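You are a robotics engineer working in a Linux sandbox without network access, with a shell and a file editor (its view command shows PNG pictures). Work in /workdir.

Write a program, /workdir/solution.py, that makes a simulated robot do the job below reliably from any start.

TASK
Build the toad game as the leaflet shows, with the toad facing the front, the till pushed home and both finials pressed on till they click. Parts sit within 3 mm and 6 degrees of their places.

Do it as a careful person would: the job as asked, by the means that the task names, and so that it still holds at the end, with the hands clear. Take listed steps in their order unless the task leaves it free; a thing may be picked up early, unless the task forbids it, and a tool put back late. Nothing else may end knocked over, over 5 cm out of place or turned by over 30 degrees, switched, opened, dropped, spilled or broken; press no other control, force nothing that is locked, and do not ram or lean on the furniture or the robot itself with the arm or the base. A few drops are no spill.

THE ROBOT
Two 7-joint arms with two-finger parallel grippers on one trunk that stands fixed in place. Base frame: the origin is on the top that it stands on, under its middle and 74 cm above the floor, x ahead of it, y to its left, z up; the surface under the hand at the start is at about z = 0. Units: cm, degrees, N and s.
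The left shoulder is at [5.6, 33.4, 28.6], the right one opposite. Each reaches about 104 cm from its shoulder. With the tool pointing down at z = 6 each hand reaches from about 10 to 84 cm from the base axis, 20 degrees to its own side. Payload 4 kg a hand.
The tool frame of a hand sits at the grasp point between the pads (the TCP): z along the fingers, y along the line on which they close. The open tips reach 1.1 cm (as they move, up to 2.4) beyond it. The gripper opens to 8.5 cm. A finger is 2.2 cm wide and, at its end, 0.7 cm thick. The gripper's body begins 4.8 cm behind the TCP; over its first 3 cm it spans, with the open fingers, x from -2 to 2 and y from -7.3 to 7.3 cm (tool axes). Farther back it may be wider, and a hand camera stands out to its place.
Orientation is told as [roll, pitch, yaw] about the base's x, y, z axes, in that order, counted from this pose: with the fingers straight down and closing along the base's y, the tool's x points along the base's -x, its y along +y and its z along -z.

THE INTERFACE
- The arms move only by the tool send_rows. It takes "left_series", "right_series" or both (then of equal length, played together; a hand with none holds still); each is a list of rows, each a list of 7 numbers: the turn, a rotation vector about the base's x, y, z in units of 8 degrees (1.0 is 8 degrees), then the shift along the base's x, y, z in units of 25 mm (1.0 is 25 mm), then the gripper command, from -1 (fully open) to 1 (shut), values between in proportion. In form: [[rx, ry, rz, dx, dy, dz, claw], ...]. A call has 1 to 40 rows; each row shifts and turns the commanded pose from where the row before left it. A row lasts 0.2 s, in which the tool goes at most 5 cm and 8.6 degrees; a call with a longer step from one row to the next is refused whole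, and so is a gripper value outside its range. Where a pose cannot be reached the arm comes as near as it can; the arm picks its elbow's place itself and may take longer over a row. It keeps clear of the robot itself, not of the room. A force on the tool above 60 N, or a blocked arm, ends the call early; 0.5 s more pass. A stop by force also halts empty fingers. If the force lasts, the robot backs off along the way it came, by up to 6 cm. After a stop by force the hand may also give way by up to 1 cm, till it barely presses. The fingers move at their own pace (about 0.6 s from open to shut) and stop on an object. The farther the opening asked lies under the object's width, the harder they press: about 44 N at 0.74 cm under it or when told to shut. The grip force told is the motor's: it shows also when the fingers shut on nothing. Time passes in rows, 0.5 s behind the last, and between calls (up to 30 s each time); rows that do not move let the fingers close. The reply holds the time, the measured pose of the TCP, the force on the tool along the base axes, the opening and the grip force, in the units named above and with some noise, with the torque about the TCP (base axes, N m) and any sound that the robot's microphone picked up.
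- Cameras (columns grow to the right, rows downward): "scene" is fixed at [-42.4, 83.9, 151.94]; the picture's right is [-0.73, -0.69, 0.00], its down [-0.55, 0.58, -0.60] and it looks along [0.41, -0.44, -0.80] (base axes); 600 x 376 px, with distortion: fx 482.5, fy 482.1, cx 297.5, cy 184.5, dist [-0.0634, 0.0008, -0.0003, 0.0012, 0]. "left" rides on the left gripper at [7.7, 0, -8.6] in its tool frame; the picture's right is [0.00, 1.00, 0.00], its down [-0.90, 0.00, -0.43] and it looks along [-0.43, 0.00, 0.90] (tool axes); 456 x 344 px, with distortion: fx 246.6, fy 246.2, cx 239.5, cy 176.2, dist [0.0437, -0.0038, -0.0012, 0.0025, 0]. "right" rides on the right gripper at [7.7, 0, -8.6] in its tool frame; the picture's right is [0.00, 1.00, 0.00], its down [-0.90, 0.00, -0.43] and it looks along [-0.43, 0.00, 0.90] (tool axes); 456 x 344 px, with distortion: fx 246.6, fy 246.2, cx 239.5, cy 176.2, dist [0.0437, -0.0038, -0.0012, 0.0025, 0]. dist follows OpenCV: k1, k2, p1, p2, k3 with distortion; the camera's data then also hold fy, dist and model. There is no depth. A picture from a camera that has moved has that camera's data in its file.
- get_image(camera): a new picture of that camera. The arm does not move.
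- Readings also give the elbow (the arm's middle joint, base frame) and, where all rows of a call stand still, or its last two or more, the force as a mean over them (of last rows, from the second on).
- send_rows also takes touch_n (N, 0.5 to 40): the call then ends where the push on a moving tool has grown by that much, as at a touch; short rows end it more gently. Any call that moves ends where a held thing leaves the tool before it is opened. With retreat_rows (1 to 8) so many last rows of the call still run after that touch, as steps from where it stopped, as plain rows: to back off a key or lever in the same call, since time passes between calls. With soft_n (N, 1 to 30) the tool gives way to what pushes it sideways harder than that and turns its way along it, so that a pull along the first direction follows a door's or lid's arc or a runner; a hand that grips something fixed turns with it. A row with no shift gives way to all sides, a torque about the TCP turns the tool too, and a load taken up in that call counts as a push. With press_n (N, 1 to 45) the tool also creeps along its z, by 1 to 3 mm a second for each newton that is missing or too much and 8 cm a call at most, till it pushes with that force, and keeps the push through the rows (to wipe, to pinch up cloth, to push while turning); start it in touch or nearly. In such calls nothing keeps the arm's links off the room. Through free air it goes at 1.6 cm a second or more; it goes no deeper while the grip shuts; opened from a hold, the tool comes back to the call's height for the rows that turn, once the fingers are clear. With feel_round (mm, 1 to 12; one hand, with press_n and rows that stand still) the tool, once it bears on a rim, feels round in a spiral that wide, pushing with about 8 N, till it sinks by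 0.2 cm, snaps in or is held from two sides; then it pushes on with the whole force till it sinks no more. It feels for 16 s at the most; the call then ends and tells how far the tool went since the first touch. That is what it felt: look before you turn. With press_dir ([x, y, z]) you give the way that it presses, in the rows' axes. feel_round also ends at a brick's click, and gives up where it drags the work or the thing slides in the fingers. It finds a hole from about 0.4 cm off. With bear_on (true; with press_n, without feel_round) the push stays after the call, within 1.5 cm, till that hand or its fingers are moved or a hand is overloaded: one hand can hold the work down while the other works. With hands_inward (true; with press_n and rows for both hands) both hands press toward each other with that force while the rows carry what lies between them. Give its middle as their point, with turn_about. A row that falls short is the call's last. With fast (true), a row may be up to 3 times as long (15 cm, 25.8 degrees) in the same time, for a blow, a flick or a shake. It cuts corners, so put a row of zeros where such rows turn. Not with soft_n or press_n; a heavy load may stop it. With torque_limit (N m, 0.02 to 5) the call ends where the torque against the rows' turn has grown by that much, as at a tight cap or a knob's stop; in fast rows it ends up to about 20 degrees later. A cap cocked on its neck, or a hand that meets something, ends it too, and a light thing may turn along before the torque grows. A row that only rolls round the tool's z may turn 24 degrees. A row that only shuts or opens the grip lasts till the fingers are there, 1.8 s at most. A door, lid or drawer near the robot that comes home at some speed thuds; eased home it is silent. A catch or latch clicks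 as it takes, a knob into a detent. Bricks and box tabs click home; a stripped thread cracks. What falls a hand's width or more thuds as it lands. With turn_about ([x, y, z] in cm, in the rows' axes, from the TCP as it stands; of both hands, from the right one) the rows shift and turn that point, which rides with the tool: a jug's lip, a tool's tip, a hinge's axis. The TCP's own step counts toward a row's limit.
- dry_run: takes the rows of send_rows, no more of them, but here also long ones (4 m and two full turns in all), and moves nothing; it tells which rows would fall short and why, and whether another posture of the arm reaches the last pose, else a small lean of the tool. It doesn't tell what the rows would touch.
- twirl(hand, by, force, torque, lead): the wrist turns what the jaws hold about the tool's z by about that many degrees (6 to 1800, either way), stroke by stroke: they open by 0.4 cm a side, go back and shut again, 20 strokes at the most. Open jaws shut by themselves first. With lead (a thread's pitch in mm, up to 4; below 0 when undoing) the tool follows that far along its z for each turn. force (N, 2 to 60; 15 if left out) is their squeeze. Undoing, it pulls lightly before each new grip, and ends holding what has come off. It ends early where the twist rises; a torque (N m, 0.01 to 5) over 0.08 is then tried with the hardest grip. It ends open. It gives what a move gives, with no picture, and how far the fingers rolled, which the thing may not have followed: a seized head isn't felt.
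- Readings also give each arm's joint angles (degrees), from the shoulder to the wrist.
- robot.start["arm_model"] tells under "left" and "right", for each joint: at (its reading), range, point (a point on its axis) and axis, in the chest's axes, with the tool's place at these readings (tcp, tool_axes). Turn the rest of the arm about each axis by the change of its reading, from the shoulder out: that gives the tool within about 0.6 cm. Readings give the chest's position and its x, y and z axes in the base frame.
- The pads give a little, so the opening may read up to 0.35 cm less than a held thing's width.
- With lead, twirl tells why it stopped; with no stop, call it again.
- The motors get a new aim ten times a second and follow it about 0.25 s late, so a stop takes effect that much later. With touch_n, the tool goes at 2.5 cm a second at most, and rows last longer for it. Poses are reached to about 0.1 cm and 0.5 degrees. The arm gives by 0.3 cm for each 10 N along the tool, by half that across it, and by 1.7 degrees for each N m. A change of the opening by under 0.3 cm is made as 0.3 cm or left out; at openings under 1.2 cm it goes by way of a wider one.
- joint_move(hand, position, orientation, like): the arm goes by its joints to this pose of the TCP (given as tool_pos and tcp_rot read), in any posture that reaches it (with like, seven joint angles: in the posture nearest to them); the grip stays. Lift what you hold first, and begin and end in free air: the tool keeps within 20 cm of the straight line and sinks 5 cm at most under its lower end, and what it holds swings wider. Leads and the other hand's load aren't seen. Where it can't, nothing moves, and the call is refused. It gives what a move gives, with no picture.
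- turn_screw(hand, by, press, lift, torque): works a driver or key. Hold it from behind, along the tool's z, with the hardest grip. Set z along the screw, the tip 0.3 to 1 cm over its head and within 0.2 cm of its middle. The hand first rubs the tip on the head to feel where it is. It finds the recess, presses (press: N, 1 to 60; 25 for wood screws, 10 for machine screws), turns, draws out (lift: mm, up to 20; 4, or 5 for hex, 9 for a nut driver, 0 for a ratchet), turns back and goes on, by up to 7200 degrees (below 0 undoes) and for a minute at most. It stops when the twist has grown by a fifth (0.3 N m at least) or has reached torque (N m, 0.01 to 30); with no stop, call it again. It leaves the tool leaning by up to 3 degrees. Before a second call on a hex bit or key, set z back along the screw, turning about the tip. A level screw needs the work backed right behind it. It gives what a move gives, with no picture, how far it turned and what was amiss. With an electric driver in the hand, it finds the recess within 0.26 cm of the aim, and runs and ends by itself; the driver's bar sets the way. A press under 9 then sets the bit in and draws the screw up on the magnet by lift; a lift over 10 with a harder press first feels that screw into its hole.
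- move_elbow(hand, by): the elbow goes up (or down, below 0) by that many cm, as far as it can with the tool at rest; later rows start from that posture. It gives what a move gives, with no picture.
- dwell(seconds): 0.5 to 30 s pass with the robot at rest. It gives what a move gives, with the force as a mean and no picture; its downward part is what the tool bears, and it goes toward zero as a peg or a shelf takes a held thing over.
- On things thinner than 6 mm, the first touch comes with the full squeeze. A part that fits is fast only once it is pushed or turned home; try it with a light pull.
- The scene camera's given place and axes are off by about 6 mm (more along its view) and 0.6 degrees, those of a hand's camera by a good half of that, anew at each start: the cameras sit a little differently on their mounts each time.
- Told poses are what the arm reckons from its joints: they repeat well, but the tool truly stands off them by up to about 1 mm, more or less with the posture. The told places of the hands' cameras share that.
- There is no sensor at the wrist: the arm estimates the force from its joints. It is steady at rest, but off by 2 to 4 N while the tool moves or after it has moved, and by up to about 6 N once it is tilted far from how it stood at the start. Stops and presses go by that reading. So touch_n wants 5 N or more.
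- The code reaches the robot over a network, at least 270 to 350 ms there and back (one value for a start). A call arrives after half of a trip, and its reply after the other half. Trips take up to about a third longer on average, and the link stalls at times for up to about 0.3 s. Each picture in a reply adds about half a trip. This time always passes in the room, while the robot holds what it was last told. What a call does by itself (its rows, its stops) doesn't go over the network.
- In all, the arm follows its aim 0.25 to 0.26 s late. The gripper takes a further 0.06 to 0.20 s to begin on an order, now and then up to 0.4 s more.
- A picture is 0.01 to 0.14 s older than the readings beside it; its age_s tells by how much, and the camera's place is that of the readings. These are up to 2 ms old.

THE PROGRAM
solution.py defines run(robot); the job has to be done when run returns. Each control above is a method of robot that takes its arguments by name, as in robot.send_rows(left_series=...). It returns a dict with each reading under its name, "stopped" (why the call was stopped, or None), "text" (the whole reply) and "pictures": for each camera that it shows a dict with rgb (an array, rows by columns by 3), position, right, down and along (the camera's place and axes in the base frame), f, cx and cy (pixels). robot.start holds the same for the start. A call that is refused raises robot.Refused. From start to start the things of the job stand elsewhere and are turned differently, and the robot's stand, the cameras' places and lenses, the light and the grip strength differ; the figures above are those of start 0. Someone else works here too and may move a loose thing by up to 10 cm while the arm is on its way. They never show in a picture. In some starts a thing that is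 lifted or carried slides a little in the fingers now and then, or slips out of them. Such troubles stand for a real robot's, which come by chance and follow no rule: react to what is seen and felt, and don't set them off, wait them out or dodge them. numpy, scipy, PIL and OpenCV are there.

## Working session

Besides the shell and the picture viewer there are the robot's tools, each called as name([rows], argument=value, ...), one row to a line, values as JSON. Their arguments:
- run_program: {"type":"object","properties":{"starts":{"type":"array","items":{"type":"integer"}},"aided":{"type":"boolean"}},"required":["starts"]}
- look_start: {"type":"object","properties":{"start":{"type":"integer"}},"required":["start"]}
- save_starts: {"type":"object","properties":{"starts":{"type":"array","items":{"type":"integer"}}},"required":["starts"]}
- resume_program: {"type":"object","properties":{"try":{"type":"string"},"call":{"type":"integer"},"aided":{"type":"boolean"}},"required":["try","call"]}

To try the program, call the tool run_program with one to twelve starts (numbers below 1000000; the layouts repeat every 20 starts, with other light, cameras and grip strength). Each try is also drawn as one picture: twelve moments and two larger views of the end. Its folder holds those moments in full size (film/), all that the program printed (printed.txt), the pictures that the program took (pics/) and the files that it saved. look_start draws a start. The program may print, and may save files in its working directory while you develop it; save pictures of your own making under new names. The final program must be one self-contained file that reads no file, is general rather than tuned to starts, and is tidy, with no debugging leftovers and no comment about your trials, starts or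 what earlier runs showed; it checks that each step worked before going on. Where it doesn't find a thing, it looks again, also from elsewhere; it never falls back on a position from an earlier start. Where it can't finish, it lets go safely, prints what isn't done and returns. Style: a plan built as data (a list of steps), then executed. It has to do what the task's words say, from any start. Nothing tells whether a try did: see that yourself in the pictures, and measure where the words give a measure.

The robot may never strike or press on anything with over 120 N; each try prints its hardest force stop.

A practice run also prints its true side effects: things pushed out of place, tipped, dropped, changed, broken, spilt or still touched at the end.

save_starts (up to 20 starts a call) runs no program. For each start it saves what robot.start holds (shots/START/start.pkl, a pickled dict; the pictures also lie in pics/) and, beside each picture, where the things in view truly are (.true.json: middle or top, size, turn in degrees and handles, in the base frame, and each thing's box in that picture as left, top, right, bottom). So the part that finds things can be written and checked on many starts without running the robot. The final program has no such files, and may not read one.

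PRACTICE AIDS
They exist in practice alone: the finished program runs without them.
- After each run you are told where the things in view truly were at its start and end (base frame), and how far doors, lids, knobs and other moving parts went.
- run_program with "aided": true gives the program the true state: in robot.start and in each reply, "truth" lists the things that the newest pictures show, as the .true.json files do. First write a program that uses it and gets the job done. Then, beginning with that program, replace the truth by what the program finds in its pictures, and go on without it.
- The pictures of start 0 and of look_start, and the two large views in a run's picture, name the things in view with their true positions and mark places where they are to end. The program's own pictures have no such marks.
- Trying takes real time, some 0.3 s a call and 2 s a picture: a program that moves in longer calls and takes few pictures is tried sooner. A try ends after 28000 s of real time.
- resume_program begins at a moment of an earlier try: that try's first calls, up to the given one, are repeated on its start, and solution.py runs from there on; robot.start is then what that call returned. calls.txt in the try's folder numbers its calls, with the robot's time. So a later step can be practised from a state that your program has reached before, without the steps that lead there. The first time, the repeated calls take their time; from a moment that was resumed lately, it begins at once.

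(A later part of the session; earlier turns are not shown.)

run_program(starts=[187,192,199,182,185,186,189,191,193,196,198,174], aided=true)

```text
start 187: the program ran to its end; ended at 1348 s after 639 calls; force stops 0; side effects: none; picture: runs/029_start187/film.png
truly, at the start (base frame, cm): toad game cabinet middle [33.1, 4.6, 7.9], turned -153.0 degrees; back wall middle [34.0, 34.5, 5.0], turned 0.0 degrees; side wall middle [34.0, 29.0, 4.6], turned 0.0 degrees; side wall middle [34.0, 23.5, 4.6], turned 0.0 degrees; brass toad middle [36.1, -16.0, 3.5], turned -90.0 degrees; brass mill middle [42.5, -16.0, 1.9], turned -90.0 degrees; brass bridge middle [29.4, -30.1, 2.7], turned 176.0 degrees; brass bridge middle [36.5, -22.6, 2.7], turned -130.0 degrees; score till middle [28.0, -22.0, 2.3], turned -90.0 degrees; brass finial middle [43.8, -21.5, 1.9], turned 26.0 degrees; brass finial middle [43.0, -29.0, 2.4], turned -90.0 degrees; toad game leaflet middle [60.9, -30.2, 13.3], turned -86.0 degrees; brass parts board middle [34.5, -22.0, 1.0], turned -90.0 degrees; wall board rack middle [34.0, 29.0, 1.1], turned -90.0 degrees
truly, at the end (base frame, cm): toad game cabinet middle [33.1, 4.6, 7.9], turned -153.0 degrees; back wall middle [36.8, -2.4, 11.2], turned 27.0 degrees; side wall middle [24.4, 0.1, 10.8], turned -63.0 degrees; side wall middle [42.0, 9.1, 10.8], turned -63.0 degrees; brass toad middle [34.3, 2.6, 9.1], turned -153.0 degrees; brass mill middle [31.0, 8.8, 8.8], turned -153.0 degrees; brass bridge middle [36.6, 11.2, 8.3], turned 27.0 degrees; brass bridge middle [25.8, 5.7, 8.3], turned 27.0 degrees; score till middle [29.8, 11.1, 2.9], turned -153.0 degrees; brass finial middle [27.9, -6.9, 16.6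], turned -101.0 degrees; wall board rack middle [33.9, 28.9, 1.1], turned -90.0 degrees; toad game leaflet middle [60.9, -30.2, 13.3], turned -86.0 degrees
272 left bridge: dev drop
320 left bridge: the bridge slipped out of the fingers
584 left wall: the side wall slipped out of the fingers
656 left wall: the side wall slipped out of the fingers
917 left finial: dev drop
1167 right finial: dev drop
1347 The toad game is built.

start 192: the program ran to its end; ended at 1821 s after 833 calls; force stops 0; side effects: none; picture: runs/029_start192/film.png
truly, at the start (base frame, cm): toad game cabinet middle [21.8, -0.2, 7.9], turned -92.0 degrees; back wall middle [29.0, 29.5, 5.0], turned 0.0 degrees; side wall middle [29.0, 24.0, 4.6], turned 0.0 degrees; side wall middle [29.0, 18.5, 4.6], turned 0.0 degrees; brass toad middle [31.9, -21.4, 3.5], turned -96.0 degrees; brass mill middle [38.2, -22.0, 1.9], turned -96.0 degrees; brass bridge middle [31.8, -28.6, 2.7], turned -6.0 degrees; brass bridge middle [31.2, -33.8, 2.7], turned -6.0 degrees; score till middle [23.2, -26.5, 2.3], turned -96.0 degrees; brass finial middle [37.3, -27.0, 1.9], turned 132.0 degrees; brass finial middle [38.9, -32.1, 1.9], turned -11.0 degrees; toad game leaflet middle [56.4, -31.3, 13.3], turned -92.0 degrees; brass parts board middle [29.7, -27.2, 1.0], turned -96.0 degrees
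truly, at the end (base frame, cm): toad game cabinet middle [24.6, -0.3, 7.9], turned -92.0 degrees; back wall middle [32.4, -0.6, 11.2], turned 88.0 degrees; side wall middle [24.1, -10.1, 10.8], turned -2.0 degrees; side wall middle [24.9, 9.5, 10.8], turned -2.0 degrees; brass toad middle [26.9, -0.4, 9.1], turned -92.0 degrees; brass mill middle [20.0, -0.1, 8.8], turned 87.0 degrees; brass bridge middle [20.6, 5.8, 8.3], turned 88.0 degrees; brass bridge middle [20.1, -6.1, 8.3], turned 88.0 degrees; score till middle [17.3, 0.1, 2.9], turned -92.0 degrees; brass finial middle [32.9, 9.3, 16.6], turned 100.0 degrees; brass finial middle [32.0, -10.5, 16.6], turned -29.0 degrees; toad game leaflet middle [56.7, -31.3, 13.3], turned -92.0 degrees; brass parts board middle [29.7, -27.2, 1.0], turned -96.0 degrees; wall board rack middle [29.0, 24.1, 1.1], turned -90.0 degrees
128 toad: dev drop
220 toad: the toad slipped out of the fingers
321 toad: the fingers didn't get hold of the toad
410 toad: a part isn't where it was seen
467 toad: a part isn't where it was seen
1129 left finial: dev drop
1355 right finial: the finial slipped out of the fingers
1405 right finial: dev drop
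1516 right finial: the finial slipped out of the fingers
1821 The toad game is built.

start 199: the program ran to its end; ended at 966 s after 572 calls; force stops 0; side effects: sp finial1 is still touched; picture: runs/029_start199/film.png
truly, at the start (base frame, cm): toad game cabinet middle [25.5, -5.5, 7.9], turned -116.0 degrees; back wall middle [34.0, 24.5, 5.0], turned 0.0 degrees; side wall middle [34.0, 19.0, 4.6], turned 0.0 degrees; side wall middle [34.0, 13.5, 4.6], turned 0.0 degrees; brass toad middle [37.0, -26.2, 3.5], turned -92.0 degrees; brass mill middle [43.4, -26.5, 1.9], turned -92.0 degrees; brass bridge middle [37.3, -33.4, 2.7], turned -2.0 degrees; brass bridge middle [37.4, -36.8, 2.7], turned -7.0 degrees; score till middle [28.7, -31.9, 2.3], turned -92.0 degrees; brass finial middle [42.8, -32.9, 1.9], turned -84.0 degrees; brass finial middle [43.0, -50.0, 1.1], turned -60.0 degrees; toad game leaflet middle [60.0, -31.6, 13.3], turned -90.0 degrees; brass parts board middle [35.2, -32.1, 1.0], turned -92.0 degrees; wall board rack middle [34.0, 19.0, 1.1], turned -90.0 degrees
truly, at the end (base frame, cm): toad game cabinet middle [25.5, -5.5, 7.9], turned -116.0 degrees; back wall middle [32.6, -9.0, 11.2], turned 64.0 degrees; side wall middle [21.1, -14.4, 10.8], turned -26.0 degrees; side wall middle [29.9, 3.3, 10.8], turned -26.0 degrees; brass toad middle [27.6, -6.6, 9.1], turned -116.0 degrees; brass mill middle [21.4, -3.6, 8.8], turned -116.0 degrees; brass bridge middle [24.4, 1.7, 8.3], turned 64.0 degrees; brass bridge middle [19.1, -9.1, 8.3], turned 64.0 degrees; score till middle [28.7, -31.9, 2.3], turned -92.0 degrees; brass finial middle [42.8, -32.9, 1.9], turned -85.0 degrees; brass finial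 middle [20.0, -15.3, 30.7], turned -75.0 degrees; brass parts board middle [35.2, -32.1, 1.0], turned -92.0 degrees
145 toad: dev drop
770 left finial: dev drop
839 left finial: the right hand didn't get where it was sent
844 left finial: the right hand didn't get where it was sent
849 left finial: the right hand didn't get where it was sent
854 left finial: the right hand didn't get where it was sent
860 left finial: the right hand didn't get where it was sent
865 left finial: the right hand didn't get where it was sent
870 left finial: the right hand didn't get where it was sent
875 left finial: the right hand didn't get where it was sent
881 left finial: the right hand didn't get where it was sent
886 left finial: the right hand didn't get where it was sent
891 left finial: the right hand didn't get where it was sent
896 left finial: the right hand didn't get where it was sent
901 left finial: the right hand didn't get where it was sent
907 left finial: the right hand didn't get where it was sent
912 left finial: the right hand didn't get where it was sent
917 left finial: the right hand didn't get where it was sent
922 left finial: the right hand didn't get where it was sent
927 left finial: the right hand didn't get where it was sent
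932 left finial: the right hand didn't get where it was sent
938 left finial: the right hand didn't get where it was sent
943 left finial: the right hand didn't get where it was sent
948 left finial: the right hand didn't get where it was sent
966 Giving up: no progress with the left finial. Not done: left finial, right finial, till.

start 182: the program ran to its end; ended at 1475 s after 650 calls; force stops 0; side effects: none; picture: runs/029_start182/film.png
truly, at the start (base frame, cm): toad game cabinet middle [24.7, 15.4, 7.9], turned -174.0 degrees; back wall middle [29.0, 44.5, 5.0], turned 0.0 degrees; side wall middle [29.0, 39.0, 4.6], turned 0.0 degrees; side wall middle [29.0, 33.5, 4.6], turned 0.0 degrees; brass toad middle [30.9, -6.3, 3.5], turned -92.0 degrees; brass mill middle [37.3, -6.5, 1.9], turned -92.0 degrees; brass bridge middle [31.3, -13.5, 2.7], turned -2.0 degrees; brass bridge middle [32.0, -20.1, 2.7], turned 42.0 degrees; score till middle [22.7, -12.1, 2.3], turned -92.0 degrees; brass finial middle [37.4, -12.4, 1.9], turned 163.0 degrees; brass finial middle [37.5, -19.5, 2.4], turned -92.0 degrees; wall board rack middle [29.0, 39.0, 1.1], turned -90.0 degrees; toad game leaflet middle [57.1, -19.0, 13.3], turned -88.0 degrees; brass parts board middle [29.2, -12.3, 1.0], turned -92.0 degrees
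truly, at the end (base frame, cm): toad game cabinet middle [25.5, 15.6, 7.9], turned -177.0 degrees; back wall middle [26.0, 7.8, 11.2], turned 3.0 degrees; side wall middle [35.4, 16.1, 10.8], turned -87.0 degrees; side wall middle [15.6, 15.0, 10.8], turned -87.0 degrees; brass toad middle [25.6, 13.2, 9.1], turned -177.0 degrees; brass mill middle [25.1, 20.1, 8.8], turned -177.0 degrees; brass bridge middle [19.2, 19.5, 8.3], turned -177.0 degrees; brass bridge middle [31.2, 20.1, 8.3], turned -177.0 degrees; score till middle [25.1, 22.9, 2.9], turned -177.0 degrees; brass finial middle [16.1, 7.2, 16.6], turned 23.0 degrees; brass finial middle [35.8, 8.3, 16.6], turned 174.0 degrees; wall board rack middle [29.0, 39.1, 1.1], turned -89.0 degrees; dispenser bottle middle [51.0, -85.0, 50.9], turned -90.0 degrees
208 left bridge: dev drop
332 right bridge: the fingers didn't get hold of the bridge
384 right bridge: the fingers didn't get hold of the bridge
432 right bridge: the fingers didn't get hold of the bridge
485 right bridge: the fingers didn't get hold of the bridge
574 right bridge: the fingers didn't get hold of the bridge
657 right bridge: the fingers didn't get hold of the bridge
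735 right bridge: the fingers didn't get hold of the bridge
1474 The toad game is built.

start 185: the program ran to its end; ended at 842 s after 441 calls; force stops 0; side effects: none; picture: runs/029_start185/film.png
truly, at the start (base frame, cm): toad game cabinet middle [30.9, 6.6, 7.9], turned -166.0 degrees; back wall middle [29.0, 39.5, 5.0], turned 0.0 degrees; side wall middle [29.0, 34.0, 4.6], turned 0.0 degrees; side wall middle [29.0, 28.5, 4.6], turned 0.0 degrees; brass toad middle [31.4, -12.9, 3.5], turned -81.0 degrees; brass mill middle [37.5, -11.0, 1.9], turned -90.0 degrees; brass bridge middle [33.5, -18.5, 2.7], turned -121.0 degrees; brass bridge middle [31.7, -23.4, 2.7], turned 0.0 degrees; score till middle [23.0, -17.0, 2.3], turned -90.0 degrees; brass finial middle [38.0, -19.5, 2.4], turned -90.0 degrees; brass finial middle [38.0, -24.0, 2.4], turned -90.0 degrees; toad game leaflet middle [55.7, -22.8, 13.3], turned -89.0 degrees; brass parts board middle [29.5, -17.0, 1.0], turned -90.0 degrees; wall board rack middle [29.0, 34.0, 1.1], turned -90.0 degrees
truly, at the end (base frame, cm): toad game cabinet middle [30.9, 6.6, 7.9], turned -166.0 degrees; back wall middle [32.9, -1.0, 11.2], turned 14.0 degrees; side wall middle [21.3, 4.2, 10.8], turned -76.0 degrees; side wall middle [40.5, 9.0, 10.8], turned -76.0 degrees; brass toad middle [31.4, 4.3, 9.1], turned -166.0 degrees; brass mill middle [29.8, 11.1, 8.8], turned -167.0 degrees; brass bridge middle [24.1, 9.3, 8.3], turned -166.0 degrees; brass bridge middle [35.7, 12.2, 8.3], turned 14.0 degrees; score till middle [29.1, 13.7, 2.9], turned -166.0 degrees; brass finial middle [23.2, -3.5, 16.6], turned 178.0 degrees; wall board rack middle [29.0, 34.0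, 1.1], turned -90.0 degrees; toad game leaflet middle [55.7, -22.8, 13.3], turned -89.0 degrees
226 left bridge: dev drop
842 The toad game is built.

start 186: the program ran to its end; ended at 1740 s after 769 calls; force stops 0; side effects: none; picture: runs/029_start186/film.png
truly, at the start (base frame, cm): toad game cabinet middle [32.1, 9.0, 7.9], turned 178.0 degrees; back wall middle [34.0, 34.5, 5.0], turned 0.0 degrees; side wall middle [34.0, 29.0, 4.6], turned 0.0 degrees; side wall middle [34.0, 23.5, 4.6], turned 0.0 degrees; brass toad middle [37.7, -16.8, 3.5], turned -95.0 degrees; brass mill middle [44.1, -17.4, 1.9], turned -95.0 degrees; brass bridge middle [37.7, -24.0, 2.7], turned -5.0 degrees; brass bridge middle [36.9, -27.0, 2.7], turned -175.0 degrees; score till middle [29.1, -22.0, 2.3], turned -95.0 degrees; brass finial middle [43.8, -25.9, 2.4], turned -95.0 degrees; brass finial middle [43.4, -30.4, 2.4], turned -95.0 degrees; toad game leaflet middle [61.3, -24.8, 13.3], turned -91.0 degrees; brass parts board middle [35.6, -22.6, 1.0], turned -95.0 degrees; wall board rack middle [34.0, 29.0, 1.1], turned -90.0 degrees
truly, at the end (base frame, cm): toad game cabinet middle [31.9, 6.4, 7.9], turned 178.0 degrees; back wall middle [31.7, -1.4, 11.2], turned -2.0 degrees; side wall middle [22.1, 6.8, 10.8], turned -92.0 degrees; side wall middle [41.8, 6.1, 10.8], turned -92.0 degrees; brass toad middle [31.8, 4.1, 9.1], turned 178.0 degrees; brass mill middle [32.1, 11.0, 8.8], turned 178.0 degrees; brass bridge middle [26.2, 10.9, 8.3], turned 178.0 degrees; brass bridge middle [38.0, 10.4, 8.3], turned 178.0 degrees; score till middle [32.3, 13.7, 2.9], turned 178.0 degrees; brass finial middle [21.7, -1.1, 16.6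], turned -12.0 degrees; brass finial middle [41.5, -1.9, 16.6], turned 173.0 degrees; wall board rack middle [34.0, 29.1, 1.1], turned -90.0 degrees; brass parts board middle [35.6, -22.6, 1.0], turned -95.0 degrees
277 left bridge: dev drop
756 left finial: dev drop
911 right finial: the finial slipped out of the fingers
969 right finial: dev drop
1060 right finial: the fingers didn't get hold of the finial
1104 right finial: the part can't be reached
1235 right finial: the fingers didn't get hold of the finial
1305 right finial: the fingers didn't get hold of the finial
1386 right finial: the fingers didn't get hold of the finial
1739 The toad game is built.

start 189: the program ran to its end; ended at 1926 s after 832 calls; force stops 0; side effects: none; picture: runs/029_start189/film.png
truly, at the start (base frame, cm): toad game cabinet middle [31.9, 0.4, 7.9], turned 5.0 degrees; back wall middle [29.0, 34.5, 5.0], turned 0.0 degrees; side wall middle [29.0, 29.0, 4.6], turned 0.0 degrees; side wall middle [29.0, 23.5, 4.6], turned 0.0 degrees; brass toad middle [31.1, -16.0, 3.5], turned -90.0 degrees; brass mill middle [37.5, -16.0, 1.9], turned -90.0 degrees; brass bridge middle [33.4, -23.2, 2.7], turned 108.0 degrees; brass bridge middle [31.7, -28.4, 2.7], turned 0.0 degrees; score till middle [23.0, -22.0, 2.3], turned -90.0 degrees; brass finial middle [37.5, -26.5, 1.9], turned -159.0 degrees; brass finial middle [37.7, -30.6, 2.0], turned 55.0 degrees; toad game leaflet middle [56.3, -22.2, 13.3], turned -89.0 degrees; brass parts board middle [29.5, -22.0, 1.0], turned -90.0 degrees
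truly, at the end (base frame, cm): toad game cabinet middle [31.9, 0.5, 7.9], turned 5.0 degrees; back wall middle [31.3, 8.3, 11.2], turned 5.0 degrees; side wall middle [41.7, 1.3, 10.8], turned 95.0 degrees; side wall middle [22.0, -0.3, 10.8], turned 95.0 degrees; brass toad middle [31.7, 2.8, 9.1], turned 4.0 degrees; brass mill middle [32.3, -4.2, 8.8], turned 5.0 degrees; brass bridge middle [38.2, -3.3, 8.3], turned -175.0 degrees; brass bridge middle [26.2, -4.2, 8.3], turned -175.0 degrees; score till middle [32.5, -6.8, 2.9], turned 5.0 degrees; brass finial middle [21.4, 7.5, 16.6], turned -157.0 degrees; brass finial middle [41.1, 9.1, 16.6], turned -121.0 degrees; wall board rack middle [29.0, 29.0, 1.1], turned -90.0 degrees; brass parts board middle [29.6, -23.7, 1.0], turned -91.0 degrees
253 left bridge: dev drop
374 right bridge: the fingers didn't get hold of the bridge
448 right bridge: the fingers didn't get hold of the bridge
515 right bridge: the fingers didn't get hold of the bridge
575 right bridge: the fingers didn't get hold of the bridge
742 right bridge: the fingers didn't get hold of the bridge
1213 left finial: a part isn't where it was seen
1358 left finial: dev drop
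1635 right finial: dev drop
1926 The toad game is built.

start 191: the program ran to its end; ended at 1173 s after 556 calls; force stops 0; side effects: none; picture: runs/029_start191/film.png
truly, at the start (base frame, cm): toad game cabinet middle [36.5, -0.8, 7.9], turned 95.0 degrees; back wall middle [34.0, 29.5, 5.0], turned 0.0 degrees; side wall middle [34.0, 24.0, 4.6], turned 0.0 degrees; side wall middle [34.0, 18.5, 4.6], turned 0.0 degrees; brass toad middle [37.4, -20.7, 3.5], turned -91.0 degrees; brass mill middle [43.8, -20.7, 1.9], turned -91.0 degrees; brass bridge middle [37.9, -27.9, 2.7], turned -1.0 degrees; brass bridge middle [37.8, -33.1, 2.7], turned -1.0 degrees; score till middle [29.2, -26.6, 2.3], turned -91.0 degrees; brass finial middle [44.2, -29.3, 2.4], turned -91.0 degrees; brass finial middle [44.1, -33.8, 2.4], turned -91.0 degrees; toad game leaflet middle [61.1, -26.3, 13.3], turned -90.0 degrees; brass parts board middle [35.7, -26.7, 1.0], turned -91.0 degrees; wall board rack middle [34.0, 24.0, 1.1], turned -90.0 degrees
truly, at the end (base frame, cm): toad game cabinet middle [35.3, -0.8, 7.9], turned 96.0 degrees; back wall middle [27.5, -1.6, 11.2], turned 96.0 degrees; side wall middle [34.4, 9.0, 10.8], turned -174.0 degrees; side wall middle [36.4, -10.6, 10.8], turned -174.0 degrees; brass toad middle [33.0, -1.0, 9.1], turned 96.0 degrees; brass mill middle [39.9, -0.3, 8.8], turned 96.0 degrees; brass bridge middle [38.9, 5.5, 8.3], turned 96.0 degrees; brass bridge middle [40.1, -6.3, 8.3], turned -84.0 degrees; score till middle [42.6, -0.1, 2.9], turned 96.0 degrees; brass finial middle [26.5, 8.2, 16.6], turned -100.0 degrees; brass finial middle [28.4, -11.5, 16.6], turned 100.0 degrees; brass parts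 board middle [35.7, -26.7, 1.0], turned -91.0 degrees; wall board rack middle [34.0, 24.2, 1.1], turned -91.0 degrees
227 left bridge: dev drop
676 left finial: dev drop
858 right finial: dev drop
1173 The toad game is built.

start 193: the program ran to its end; ended at 1035 s after 516 calls; force stops 0; side effects: none; picture: runs/029_start193/film.png
truly, at the start (base frame, cm): toad game cabinet middle [34.5, 4.2, 7.9], turned 33.0 degrees; back wall middle [34.0, 34.5, 5.0], turned 0.0 degrees; side wall middle [34.0, 29.0, 4.6], turned 0.0 degrees; side wall middle [34.0, 23.5, 4.6], turned 0.0 degrees; brass toad middle [37.9, -16.1, 3.5], turned -90.0 degrees; brass mill middle [44.3, -16.1, 1.9], turned -90.0 degrees; brass bridge middle [38.5, -23.3, 2.7], turned 0.0 degrees; brass bridge middle [38.5, -28.5, 2.7], turned 0.0 degrees; score till middle [27.9, -22.2, 2.3], turned -62.0 degrees; brass finial middle [44.8, -24.6, 2.4], turned -90.0 degrees; brass finial middle [44.8, -29.1, 2.4], turned -90.0 degrees; toad game leaflet middle [60.8, -26.3, 13.3], turned -90.0 degrees; brass parts board middle [36.3, -22.1, 1.0], turned -90.0 degrees; wall board rack middle [34.0, 29.0, 1.1], turned -90.0 degrees
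truly, at the end (base frame, cm): toad game cabinet middle [34.5, 4.3, 7.9], turned 33.0 degrees; back wall middle [30.2, 11.0, 11.2], turned 33.0 degrees; side wall middle [26.1, -1.1, 10.8], turned 123.0 degrees; side wall middle [42.7, 9.6, 10.8], turned 123.0 degrees; brass toad middle [33.2, 6.3, 9.1], turned 33.0 degrees; brass bridge middle [41.7, 4.0, 8.3], turned -147.0 degrees; brass finial middle [38.5, 16.3, 16.6], turned -126.0 degrees; brass finial middle [21.9, 5.6, 16.6], turned -9.0 degrees; wall board rack middle [33.9, 28.8, 1.1], turned -89.0 degrees
168 mill: dev drop
701 left finial: dev drop
861 right finial: dev drop
1035 The toad game is built.

start 196: the program ran to its end; ended at 1247 s after 588 calls; force stops 0; side effects: none; picture: runs/029_start196/film.png
truly, at the start (base frame, cm): toad game cabinet middle [28.8, 2.0, 7.9], turned 180.0 degrees; back wall middle [34.0, 34.5, 5.0], turned 0.0 degrees; side wall middle [34.0, 29.0, 4.6], turned 0.0 degrees; side wall middle [34.0, 23.5, 4.6], turned 0.0 degrees; brass toad middle [36.1, -15.8, 3.5], turned -92.0 degrees; brass mill middle [42.5, -16.0, 1.9], turned -92.0 degrees; brass bridge middle [37.6, -21.1, 2.7], turned -109.0 degrees; brass bridge middle [36.2, -28.2, 2.7], turned -2.0 degrees; score till middle [25.6, -21.7, 2.3], turned -58.0 degrees; brass finial middle [42.6, -24.5, 2.4], turned -92.0 degrees; brass finial middle [42.4, -29.0, 2.4], turned -92.0 degrees; brass parts board middle [34.2, -21.7, 1.0], turned -92.0 degrees; toad game leaflet middle [60.5, -29.9, 13.3], turned -88.0 degrees; wall board rack middle [34.0, 29.0, 1.1], turned -90.0 degrees
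truly, at the end (base frame, cm): toad game cabinet middle [28.9, 2.0, 7.9], turned 180.0 degrees; back wall middle [28.8, -5.9, 11.2], turned 180.0 degrees; side wall middle [19.0, 2.0, 10.8], turned -90.0 degrees; side wall middle [38.8, 1.9, 10.8], turned -90.0 degrees; brass toad middle [28.9, -0.4, 9.1], turned 180.0 degrees; brass mill middle [28.9, 6.5, 8.8], turned 0.0 degrees; brass bridge middle [22.9, 6.2, 8.3], turned 0.0 degrees; brass bridge middle [34.9, 6.2, 8.3], turned 0.0 degrees; brass finial middle [18.9, -5.9, 16.6], turned -46.0 degrees; wall board rack middle [34.0, 29.1, 1.1], turned -90.0 degrees; toad game leaflet middle [60.5, -29.9, 13.3], turned -88.0 degrees
229 left bridge: dev drop
650 left finial: dev drop
815 right finial: dev drop
892 right finial: the fingers didn't get hold of the finial
1044 right finial: a part isn't where it was seen
1247 The toad game is built.

start 198: the program ran to its end; ended at 786 s after 425 calls; force stops 0; side effects: none; picture: runs/029_start198/film.png
truly, at the start (base frame, cm): toad game cabinet middle [34.3, 14.5, 7.9], turned -96.0 degrees; back wall middle [34.0, 44.5, 5.0], turned 0.0 degrees; side wall middle [34.0, 39.0, 4.6], turned 0.0 degrees; side wall middle [34.0, 33.5, 4.6], turned 0.0 degrees; brass toad middle [37.5, -7.0, 3.5], turned -93.0 degrees; brass mill middle [43.9, -7.3, 1.9], turned -93.0 degrees; brass bridge middle [36.9, -13.5, 2.7], turned 79.0 degrees; brass bridge middle [37.5, -19.5, 2.7], turned -3.0 degrees; score till middle [29.1, -12.7, 2.3], turned -93.0 degrees; brass finial middle [44.0, -15.9, 2.4], turned -93.0 degrees; brass finial middle [43.8, -20.3, 2.4], turned -93.0 degrees; toad game leaflet middle [61.0, -18.5, 13.3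], turned -92.0 degrees; wall board rack middle [34.0, 39.0, 1.1], turned -90.0 degrees; brass parts board middle [35.6, -13.0, 1.0], turned -93.0 degrees
truly, at the end (base frame, cm): toad game cabinet middle [34.3, 14.5, 7.9], turned -96.0 degrees; back wall middle [42.1, 13.8, 11.2], turned 84.0 degrees; side wall middle [33.3, 4.7, 10.8], turned -6.0 degrees; side wall middle [35.3, 24.4, 10.8], turned -6.0 degrees; brass toad middle [36.6, 14.4, 9.1], turned -96.0 degrees; brass mill middle [29.7, 15.0, 8.8], turned -96.0 degrees; brass bridge middle [30.6, 20.9, 8.3], turned 84.0 degrees; brass bridge middle [29.5, 9.0, 8.3], turned -96.0 degrees; score till middle [27.0, 15.2, 2.9], turned -96.0 degrees; brass finial middle [41.2, 3.9, 16.6], turned 175.0 degrees; brass finial middle [43.1, 23.6, 16.6], turned 22.0 degrees; wall board rack middle [34.0, 39.0, 1.1], turned -90.0 degrees
194 left bridge: the bridge slipped out of the fingers
786 The toad game is built.

start 174: the program ran to its end; ended at 858 s after 439 calls; force stops 0; side effects: none; picture: runs/029_start174/film.png
truly, at the start (base frame, cm): toad game cabinet middle [30.7, -1.0, 7.9], turned -167.0 degrees; back wall middle [29.0, 29.5, 5.0], turned 0.0 degrees; side wall middle [29.0, 24.0, 4.6], turned 0.0 degrees; side wall middle [29.0, 18.5, 4.6], turned 0.0 degrees; brass toad middle [31.9, -21.1, 3.5], turned -88.0 degrees; brass mill middle [38.3, -20.9, 1.9], turned -88.0 degrees; brass bridge middle [32.7, -28.3, 2.7], turned 2.0 degrees; brass bridge middle [32.9, -33.5, 2.7], turned 2.0 degrees; score till middle [24.0, -27.3, 2.3], turned -88.0 degrees; brass finial middle [39.1, -29.4, 2.4], turned -88.0 degrees; brass finial middle [39.2, -33.9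, 2.4], turned -88.0 degrees; toad game leaflet middle [55.6, -27.2, 13.3], turned -91.0 degrees; brass parts board middle [30.5, -27.1, 1.0], turned -88.0 degrees
truly, at the end (base frame, cm): toad game cabinet middle [30.7, -1.1, 7.9], turned -167.0 degrees; back wall middle [32.6, -8.8, 11.2], turned 13.0 degrees; side wall middle [21.1, -3.4, 10.8], turned -76.0 degrees; side wall middle [40.4, 1.2, 10.8], turned -77.0 degrees; brass toad middle [31.2, -3.3, 9.1], turned -167.0 degrees; brass mill middle [29.6, 3.4, 8.8], turned 13.0 degrees; brass bridge middle [35.5, 4.4, 8.3], turned -167.0 degrees; brass bridge middle [23.9, 1.6, 8.3], turned 13.0 degrees; score till middle [28.9, 6.0, 2.9], turned -167.0 degrees; brass finial middle [42.2, -6.4, 16.6], turned 77.0 degrees; brass finial middle [22.9, -11.0, 16.6], turned -62.0 degrees; toad game leaflet middle [55.6, -27.2, 13.3], turned -91.0 degrees; brass parts board middle [30.5, -27.1, 1.0], turned -88.0 degrees; wall board rack middle [29.0, 23.9, 1.1], turned -90.0 degrees
136 toad: dev drop
858 The toad game is built.
```

```bash
cd /workdir; awk -F'#' '$1>=790 && $1<=852' runs/029_start199/log.txt | cut -c1-330; tail -22 runs/029_start199/log.txt | cut -c1-250; cat src/k_kin.py
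```

```text
793#374 r transit<dev_transit 25 [22.09 -17.95 24.96] e [-0.09 0.09 0.04] 0.3 F [-1 0 2] g 8.47 q [60 -9 15 126 2 63 -137] 
793#375 LOOK 66 r view<views_round 
793#375    measure cabinet track_cabinet<explore [0.16 -0.14 0.00 0.00 0.00 -0.07 -0.14 -0.04] sup 0.80
793#375    measure board refine<revise [0.21 -0.04 0.00 0.00 0.00 0.09 -0.11 -0.08] sup 0.79
793#375    measure rack refine<revise [0.06 0.13 0.00 0.00 0.00 -0.66 -0.10 -0.26] sup 0.77
793#375    find_parts till[28.6 -32.0 2.3]/0 finial[42.7 -33.0 1.9]/101 finial[8.3 -13.4 1.1]/101 (3.7s)
793#375    measure finial refine<explore [-0.00 0.00 0.00 0.00 0.00 -0.05 -0.09 -0.06] sup 0.52
793#375 EXPLORED views 63 66 4s
793#375 FOUND finial [8.3 -13.4 1.1] tilt 101 level true [([8.3, -13.3, 1.1], 101, 92.0)]
793#375 PICK finial right g [3] 2.4 rough cost 5.2 open 4.0 [8.3 -13.4 1.1] level lean 43
809#376 r transit<dev_transit 38 [7.70 -13.40 21.95] e [0.06 -0.03 0.05] 0.3 F [0 -1 -1] g 8.47 q [118 11 -23 134 35 74 23] 
811#377 r transit<dev_transit 4 [7.72 -13.52 10.77] e [0.04 0.09 -0.05] 0.3 F [1 -1 -0] g 8.47 q [125 33 -19 141 49 55 -2] 
811#378 LOOK 67 r pick_up<dev_pick 
811#378    measure finial refine<confirm [-0.17 0.03 0.00 0.00 0.00 0.50 0.00 0.00] sup 0.66
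813#379 r set_fingers<pick_up 1 [7.71 -13.50 10.79] e [0.03 0.02 -0.05] 0.3 F [1 -2 -0] g 4.05 
815#380 r close_in<pick_up 4 [7.55 -13.39 5.57] e [0.04 -0.02 0.02] 0.3 F [-0 1 1] g 4.05 
816#381 r close_in<pick_up 2 [7.61 -13.32 5.64] e [-0.02 -0.09 -0.05] 0.3 F [-1 -0 -0] g 4.05 
817#382 r close_in<pick_up 2 [7.58 -13.40 5.54] e [0.01 -0.01 0.05] 0.3 F [-1 -0 0] g 4.05 
818#383 r close_in<pick_up 2 [7.58 -13.39 5.59] e [0.01 -0.02 -0.00] 0.3 F [0 -1 0] g 4.05 
820#384 r feel<pick_up 6 [7.63 -13.44 2.66] e [-0.04 0.03 0.06] 0.3 F [1 -0 1] g 4.05 
822#385 r set_fingers<pick_up 1 [7.62 -13.44 2.69] e [-0.01 0.01 -0.00] 0.3 F [1 -0 1] g 2.33 
823#386 r pick_up<dev_pick 4 [7.60 -13.46 5.19] e [0.01 0.03 -0.00] 0.3 F [0 -1 -2] g 2.33 
825#387 r pick_up<dev_pick 4 [7.61 -13.44 10.15] e [-0.00 -0.01 0.04] 0.2 F [0 -0 -1] g 2.33 
834#388 r transit<dev_transit 46 [23.03 -15.23 22.03] e [17.06 -1.87 -0.03] 155.0 F [0 -0 1] g 2.33 q [5 76 -154 141 50 115 175]  right hand out of reach, approached as far as the arm can: row 25 (row 25: joint 7 at its end (1 is at the shoulder); short by 0.4 cm and 4.0 degrees)
836#389 r unwind<transit 4 [22.89 -15.23 25.40] e [0.14 0.00 8.60] 0.1 F [-0 -0 1] g 2.33 q [6 73 -157 136 48 117 175]  right hand out of reach, approached as far as the arm can: row 2 (row 2: joint 6, 7 at its end (1 is at the shoulder); short by 2.7 cm and 0.0 degrees)
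836#390 try JM right [40 -17 34]
836#391 try JM right [40 -18 34]
836#392 try JM right [40 -19 37]
836#393 try JM right [40 -20 40]
838#394 r unwind<transit 21 [22.88 -15.22 25.34] e [17.21 -1.88 8.66] 154.6 F [-0 0 1] g 2.33 q [6 73 -158 136 48 117 176]  right hand out of reach, approached as far as the arm can: row 1 (row 1: joint 6, 7 at its end (1 is at the shoulder); short by 1.0 cm and 7.0 degrees)
839#395 r transit<dev_transit 21 [22.76 -15.17 25.36] e [17.33 -1.93 -3.36] 154.3 F [0 0 2] g 2.33 q [6 73 -158 136 48 117 176]  right hand out of reach, approached as far as the arm can: row 1 (row 1: joint 6, 7 at its end (1 is at the shoulder); short by 0.9 cm and 7.0 degrees)
839#395 SAY left finial: the right hand didn't get where it was sent
841#396 r unwind<transit 3 [22.66 -15.20 26.23] e [0.10 0.03 7.77] 0.1 F [1 -1 -0] g 2.33 q [6 72 -158 135 47 118 176]  right hand out of reach, approached as far as the arm can: row 1 (row 1: joint 6, 7 at its end (1 is at the shoulder); short by 2.0 cm and 0.0 degrees)
841#397 try JM right [40 -17 34]
841#398 try JM right [40 -18 34]
841#399 try JM right [40 -19 37]
841#400 try JM right [40 -20 40]
843#401 r unwind<transit 21 [22.53 -15.27 26.19] e [17.56 -1.83 7.81] 154.1 F [1 -0 0] g 2.33 q [6 72 -159 135 47 117 176]  right hand out of reach, approached as far as the arm can: row 1 (row 1: joint 6, 7 at its end (1 is at the shoulder); short by 1.0 cm and 7.0 degrees)
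844#402 r transit<dev_transit 21 [22.53 -15.27 26.17] e [17.56 -1.83 -4.17] 153.5 F [1 -1 -0] g 2.33 q [6 72 -159 136 47 117 176]  right hand out of reach, approached as far as the arm can: row 1 (row 1: joint 6, 7 at its end (1 is at the shoulder); short by 0.9 cm and 7.0 degrees)
844#402 SAY left finial: the right hand didn't get where it was sent
846#403 r unwind<transit 3 [22.39 -15.23 26.98] e [0.14 -0.04 7.02] 0.0 F [-0 -1 0] g 2.33 q [6 71 -159 134 47 118 176]  right hand out of reach, approached as far as the arm can: row 1 (row 1: joint 6, 7 at its end (1 is at the shoulder); short by 1.8 cm and 0.0 degrees)
846#404 try JM right [40 -17 34]
846#405 try JM right [40 -18 34]
846#406 try JM right [40 -19 37]
846#407 try JM right [40 -20 40]
848#408 r unwind<transit 21 [22.30 -15.29 26.92] e [17.79 -1.81 7.08] 153.4 F [-1 -1 1] g 2.33 q [6 70 -159 135 47 117 176]  right hand out of reach, approached as far as the arm can: row 1 (row 1: joint 6, 7 at its end (1 is at the shoulder); short by 1.0 cm and 7.0 degrees)
849#409 r transit<dev_transit 21 [22.31 -15.29 26.88] e [17.78 -1.81 -4.88] 152.9 F [-0 -1 1] g 2.33 q [6 70 -159 135 47 117 176]  right hand out of reach, approached as far as the arm can: row 1 (row 1: joint 6, 7 at its end (1 is at the shoulder); short by 0.9 cm and 7.0 degrees)
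849#409 SAY left finial: the right hand didn't get where it was sent
851#410 r unwind<transit 3 [22.16 -15.34 27.33] e [0.15 0.05 6.67] 0.1 F [2 -1 1] g 2.33 q [6 70 -160 134 46 117 176]  right hand out of reach, approached as far as the arm can: row 1 (row 1: joint 6, 7 at its end (1 is at the shoulder); short by 2.0 cm and 0.0 degrees)
851#411 try JM right [40 -17 34]
851#412 try JM right [40 -18 34]
851#413 try JM right [40 -19 37]
851#414 try JM right [40 -20 40]
954#553 r unwind<transit 19 [19.09 -15.84 32.03] e [21.00 -1.26 1.97] 142.0 F [-0 0 0] g 2.33 q [9 60 -169 133 41 117 176]  right hand out of reach, approached as far as the arm can: row 1 (row 1: joint 6, 7 at its end (1 is at the shoulder); short b
955#554 r transit<dev_transit 19 [19.09 -15.84 32.03] e [21.00 -1.26 -10.03] 142.0 F [-0 0 0] g 2.33 q [9 60 -169 133 41 117 176]  right hand out of reach, approached as far as the arm can: row 1 (row 1: joint 6, 7 at its end (1 is at the shoulder); 
955#555 try JM right [40 -17 34]
955#556 try JM right [40 -18 34]
955#557 try JM right [40 -19 37]
955#558 try JM right [40 -20 40]
958#559 r unwind<transit 19 [19.08 -15.84 32.03] e [21.01 -1.26 1.97] 142.0 F [0 0 0] g 2.33 q [9 60 -169 133 41 117 176]  right hand out of reach, approached as far as the arm can: row 1 (row 1: joint 6, 7 at its end (1 is at the shoulder); short by
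959#560 r transit<dev_transit 19 [19.08 -15.84 32.03] e [21.01 -1.26 -10.03] 142.0 F [0 0 0] g 2.33 q [9 60 -169 133 41 117 176]  right hand out of reach, approached as far as the arm can: row 1 (row 1: joint 6, 7 at its end (1 is at the shoulder); s
959#561 try JM right [33 -50 36]
959#562 try JM right [35 -41 36]
959#563 try JM right [37 -32 39]
959#564 try JM right [40 -20 42]
962#565 r unwind<transit 11 [19.04 -15.96 32.03] e [13.96 -34.04 3.97] 35.0 F [0 0 1] g 2.33 q [8 60 -170 134 41 117 176]  right hand out of reach, approached as far as the arm can: row 1 (row 1: joint 6, 7 at its end (1 is at the shoulder); short by
962#566 r transit<dev_transit 11 [19.04 -15.95 32.03] e [13.96 -34.05 3.97] 34.9 F [0 0 1] g 2.33 q [8 60 -170 134 41 117 176]  right hand out of reach, approached as far as the arm can: row 1 (row 1: joint 6, 7 at its end (1 is at the shoulder); sho
962#567 try JM right [33 -50 36]
962#568 try JM right [35 -41 36]
962#569 try JM right [37 -32 39]
962#570 try JM right [40 -20 42]
965#571 r unwind<transit 11 [19.03 -15.95 32.03] e [13.97 -34.05 3.97] 34.9 F [1 0 0] g 2.33 q [8 60 -170 134 41 117 176]  right hand out of reach, approached as far as the arm can: row 1 (row 1: joint 6, 7 at its end (1 is at the shoulder); short by
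966#572 r transit<dev_transit 11 [19.04 -15.95 32.03] e [13.96 -34.05 3.97] 34.9 F [0 0 0] g 2.33 q [8 60 -170 134 41 117 176]  right hand out of reach, approached as far as the arm can: row 1 (row 1: joint 6, 7 at its end (1 is at the shoulder); sho
966#572 SAY Giving up: no progress with the left finial. Not done: left finial, right finial, till.
966#572 END
# ---------------------------------------------------------------------------
# Arm kinematics
# ---------------------------------------------------------------------------

class Chain:
    """The joints of one arm, used to choose postures well inside their ranges."""

    REST = np.array([0.0, 20, -30, 90, 0, 70, 0])
    PULL = np.array([0.02, 0.1, 1.0, 0.0, 0.1, 0.05, 0.0])
    MARGIN = np.array([15.0, 15, 15, 5, 15, 8, 14])

    def __init__(self, model, chest):
        self.zero = np.array(model["at"])
        self.low, self.high = np.array(model["range"]).T
        self.points = apply(chest, model["point"])
        self.axes = unit(np.array(model["axis"]) @ chest[:3, :3].T)
        tool = shift(model["tcp"])
        tool[:3, :3] = Rotation.from_matrix(np.array(model["tool_axes"]).T).as_matrix()
        self.tool = chest @ tool

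    def forward(self, angles):
        """Tool pose, and a point and an axis for each joint."""
        motion, points, axes = np.eye(4), [], []
        for point, axis, angle in zip(self.points, self.axes, angles - self.zero):
            points.append(apply(motion, point))
            axes.append(motion[:3, :3] @ axis)
            step = turn(axis, angle)
            step[:3, 3] = point - step[:3, :3] @ point
            motion = motion @ step
        return motion @ self.tool, np.array(points), np.array(axes)

    def follow(self, goal, angles, relax=False):
        """Angles near the given ones that come close to the goal, and whether they are a valid answer.

        With relax, the spare freedom moves the arm toward its rest posture.
        """
        low, high = self.low + self.MARGIN, self.high - self.MARGIN
        for _ in range(60):
            pose, points, axes = self.forward(angles)
            error = np.r_[goal[:3, 3] - pose[:3, 3], rotvec(goal @ inv(pose)) / 2]
            jacobian = np.c_[np.radians(np.cross(axes, pose[:3, 3] - points)), axes / 2].T
            excess = np.clip(angles, low, high) - angles
            pull = self.PULL * 1e-3 * relax
            stiff = 0.05 * (excess != 0) * relax
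            step = np.linalg.solve(30 * jacobian.T @ jacobian + np.diag(pull + stiff + 1e-3),
                                   30 * jacobian.T @ error + pull * (self.REST - angles) + stiff * excess)
            angles = angles + step * min(1, 25 / np.abs(step).max(initial=1e-9))
            if np.abs(step).max() < 0.3:
                break
        inside = np.all((angles > self.low + 1) & (angles < self.high - 1))
        return angles, inside and length(error) < 0.3

    def postures(self, goal):
        """Easy postures that reach the goal, the easiest first."""
        wrist = goal[:3, 3] - 31 * goal[:3, 2] - self.points[1]
        seed = self.REST.copy()
        seed[0] = self.zero[0]
        _, points, axes = self.forward(seed)
        seed[0] += axes[0, 2] * ((heading(wrist) - heading(points[5] - points[1]) + 180) % 360 - 180)
        pose, _, axes = self.forward(seed)
        roll = rotvec(align(goal[:3, 2], pose[:3, 2]) @ goal @ inv(pose)) @ axes[6]
        answers = [self.follow(goal, np.r_[seed[:6], last], relax=True)
                   for last in (roll - 360, roll, roll + 360) if abs(last) < 235]
        return sorted((angles for angles, valid in answers if valid), key=self.strain)

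    def strain(self, angles):
        room = np.minimum(angles - self.low, self.high - angles) / self.MARGIN
        straight_wrist = max(0, 1 - abs(angles[5]) / 20)
        return (self.PULL @ ((angles - self.REST) / 90) ** 2
                + np.sum(np.maximum(0, 1.3 - room) ** 2) + 2 * straight_wrist)
```

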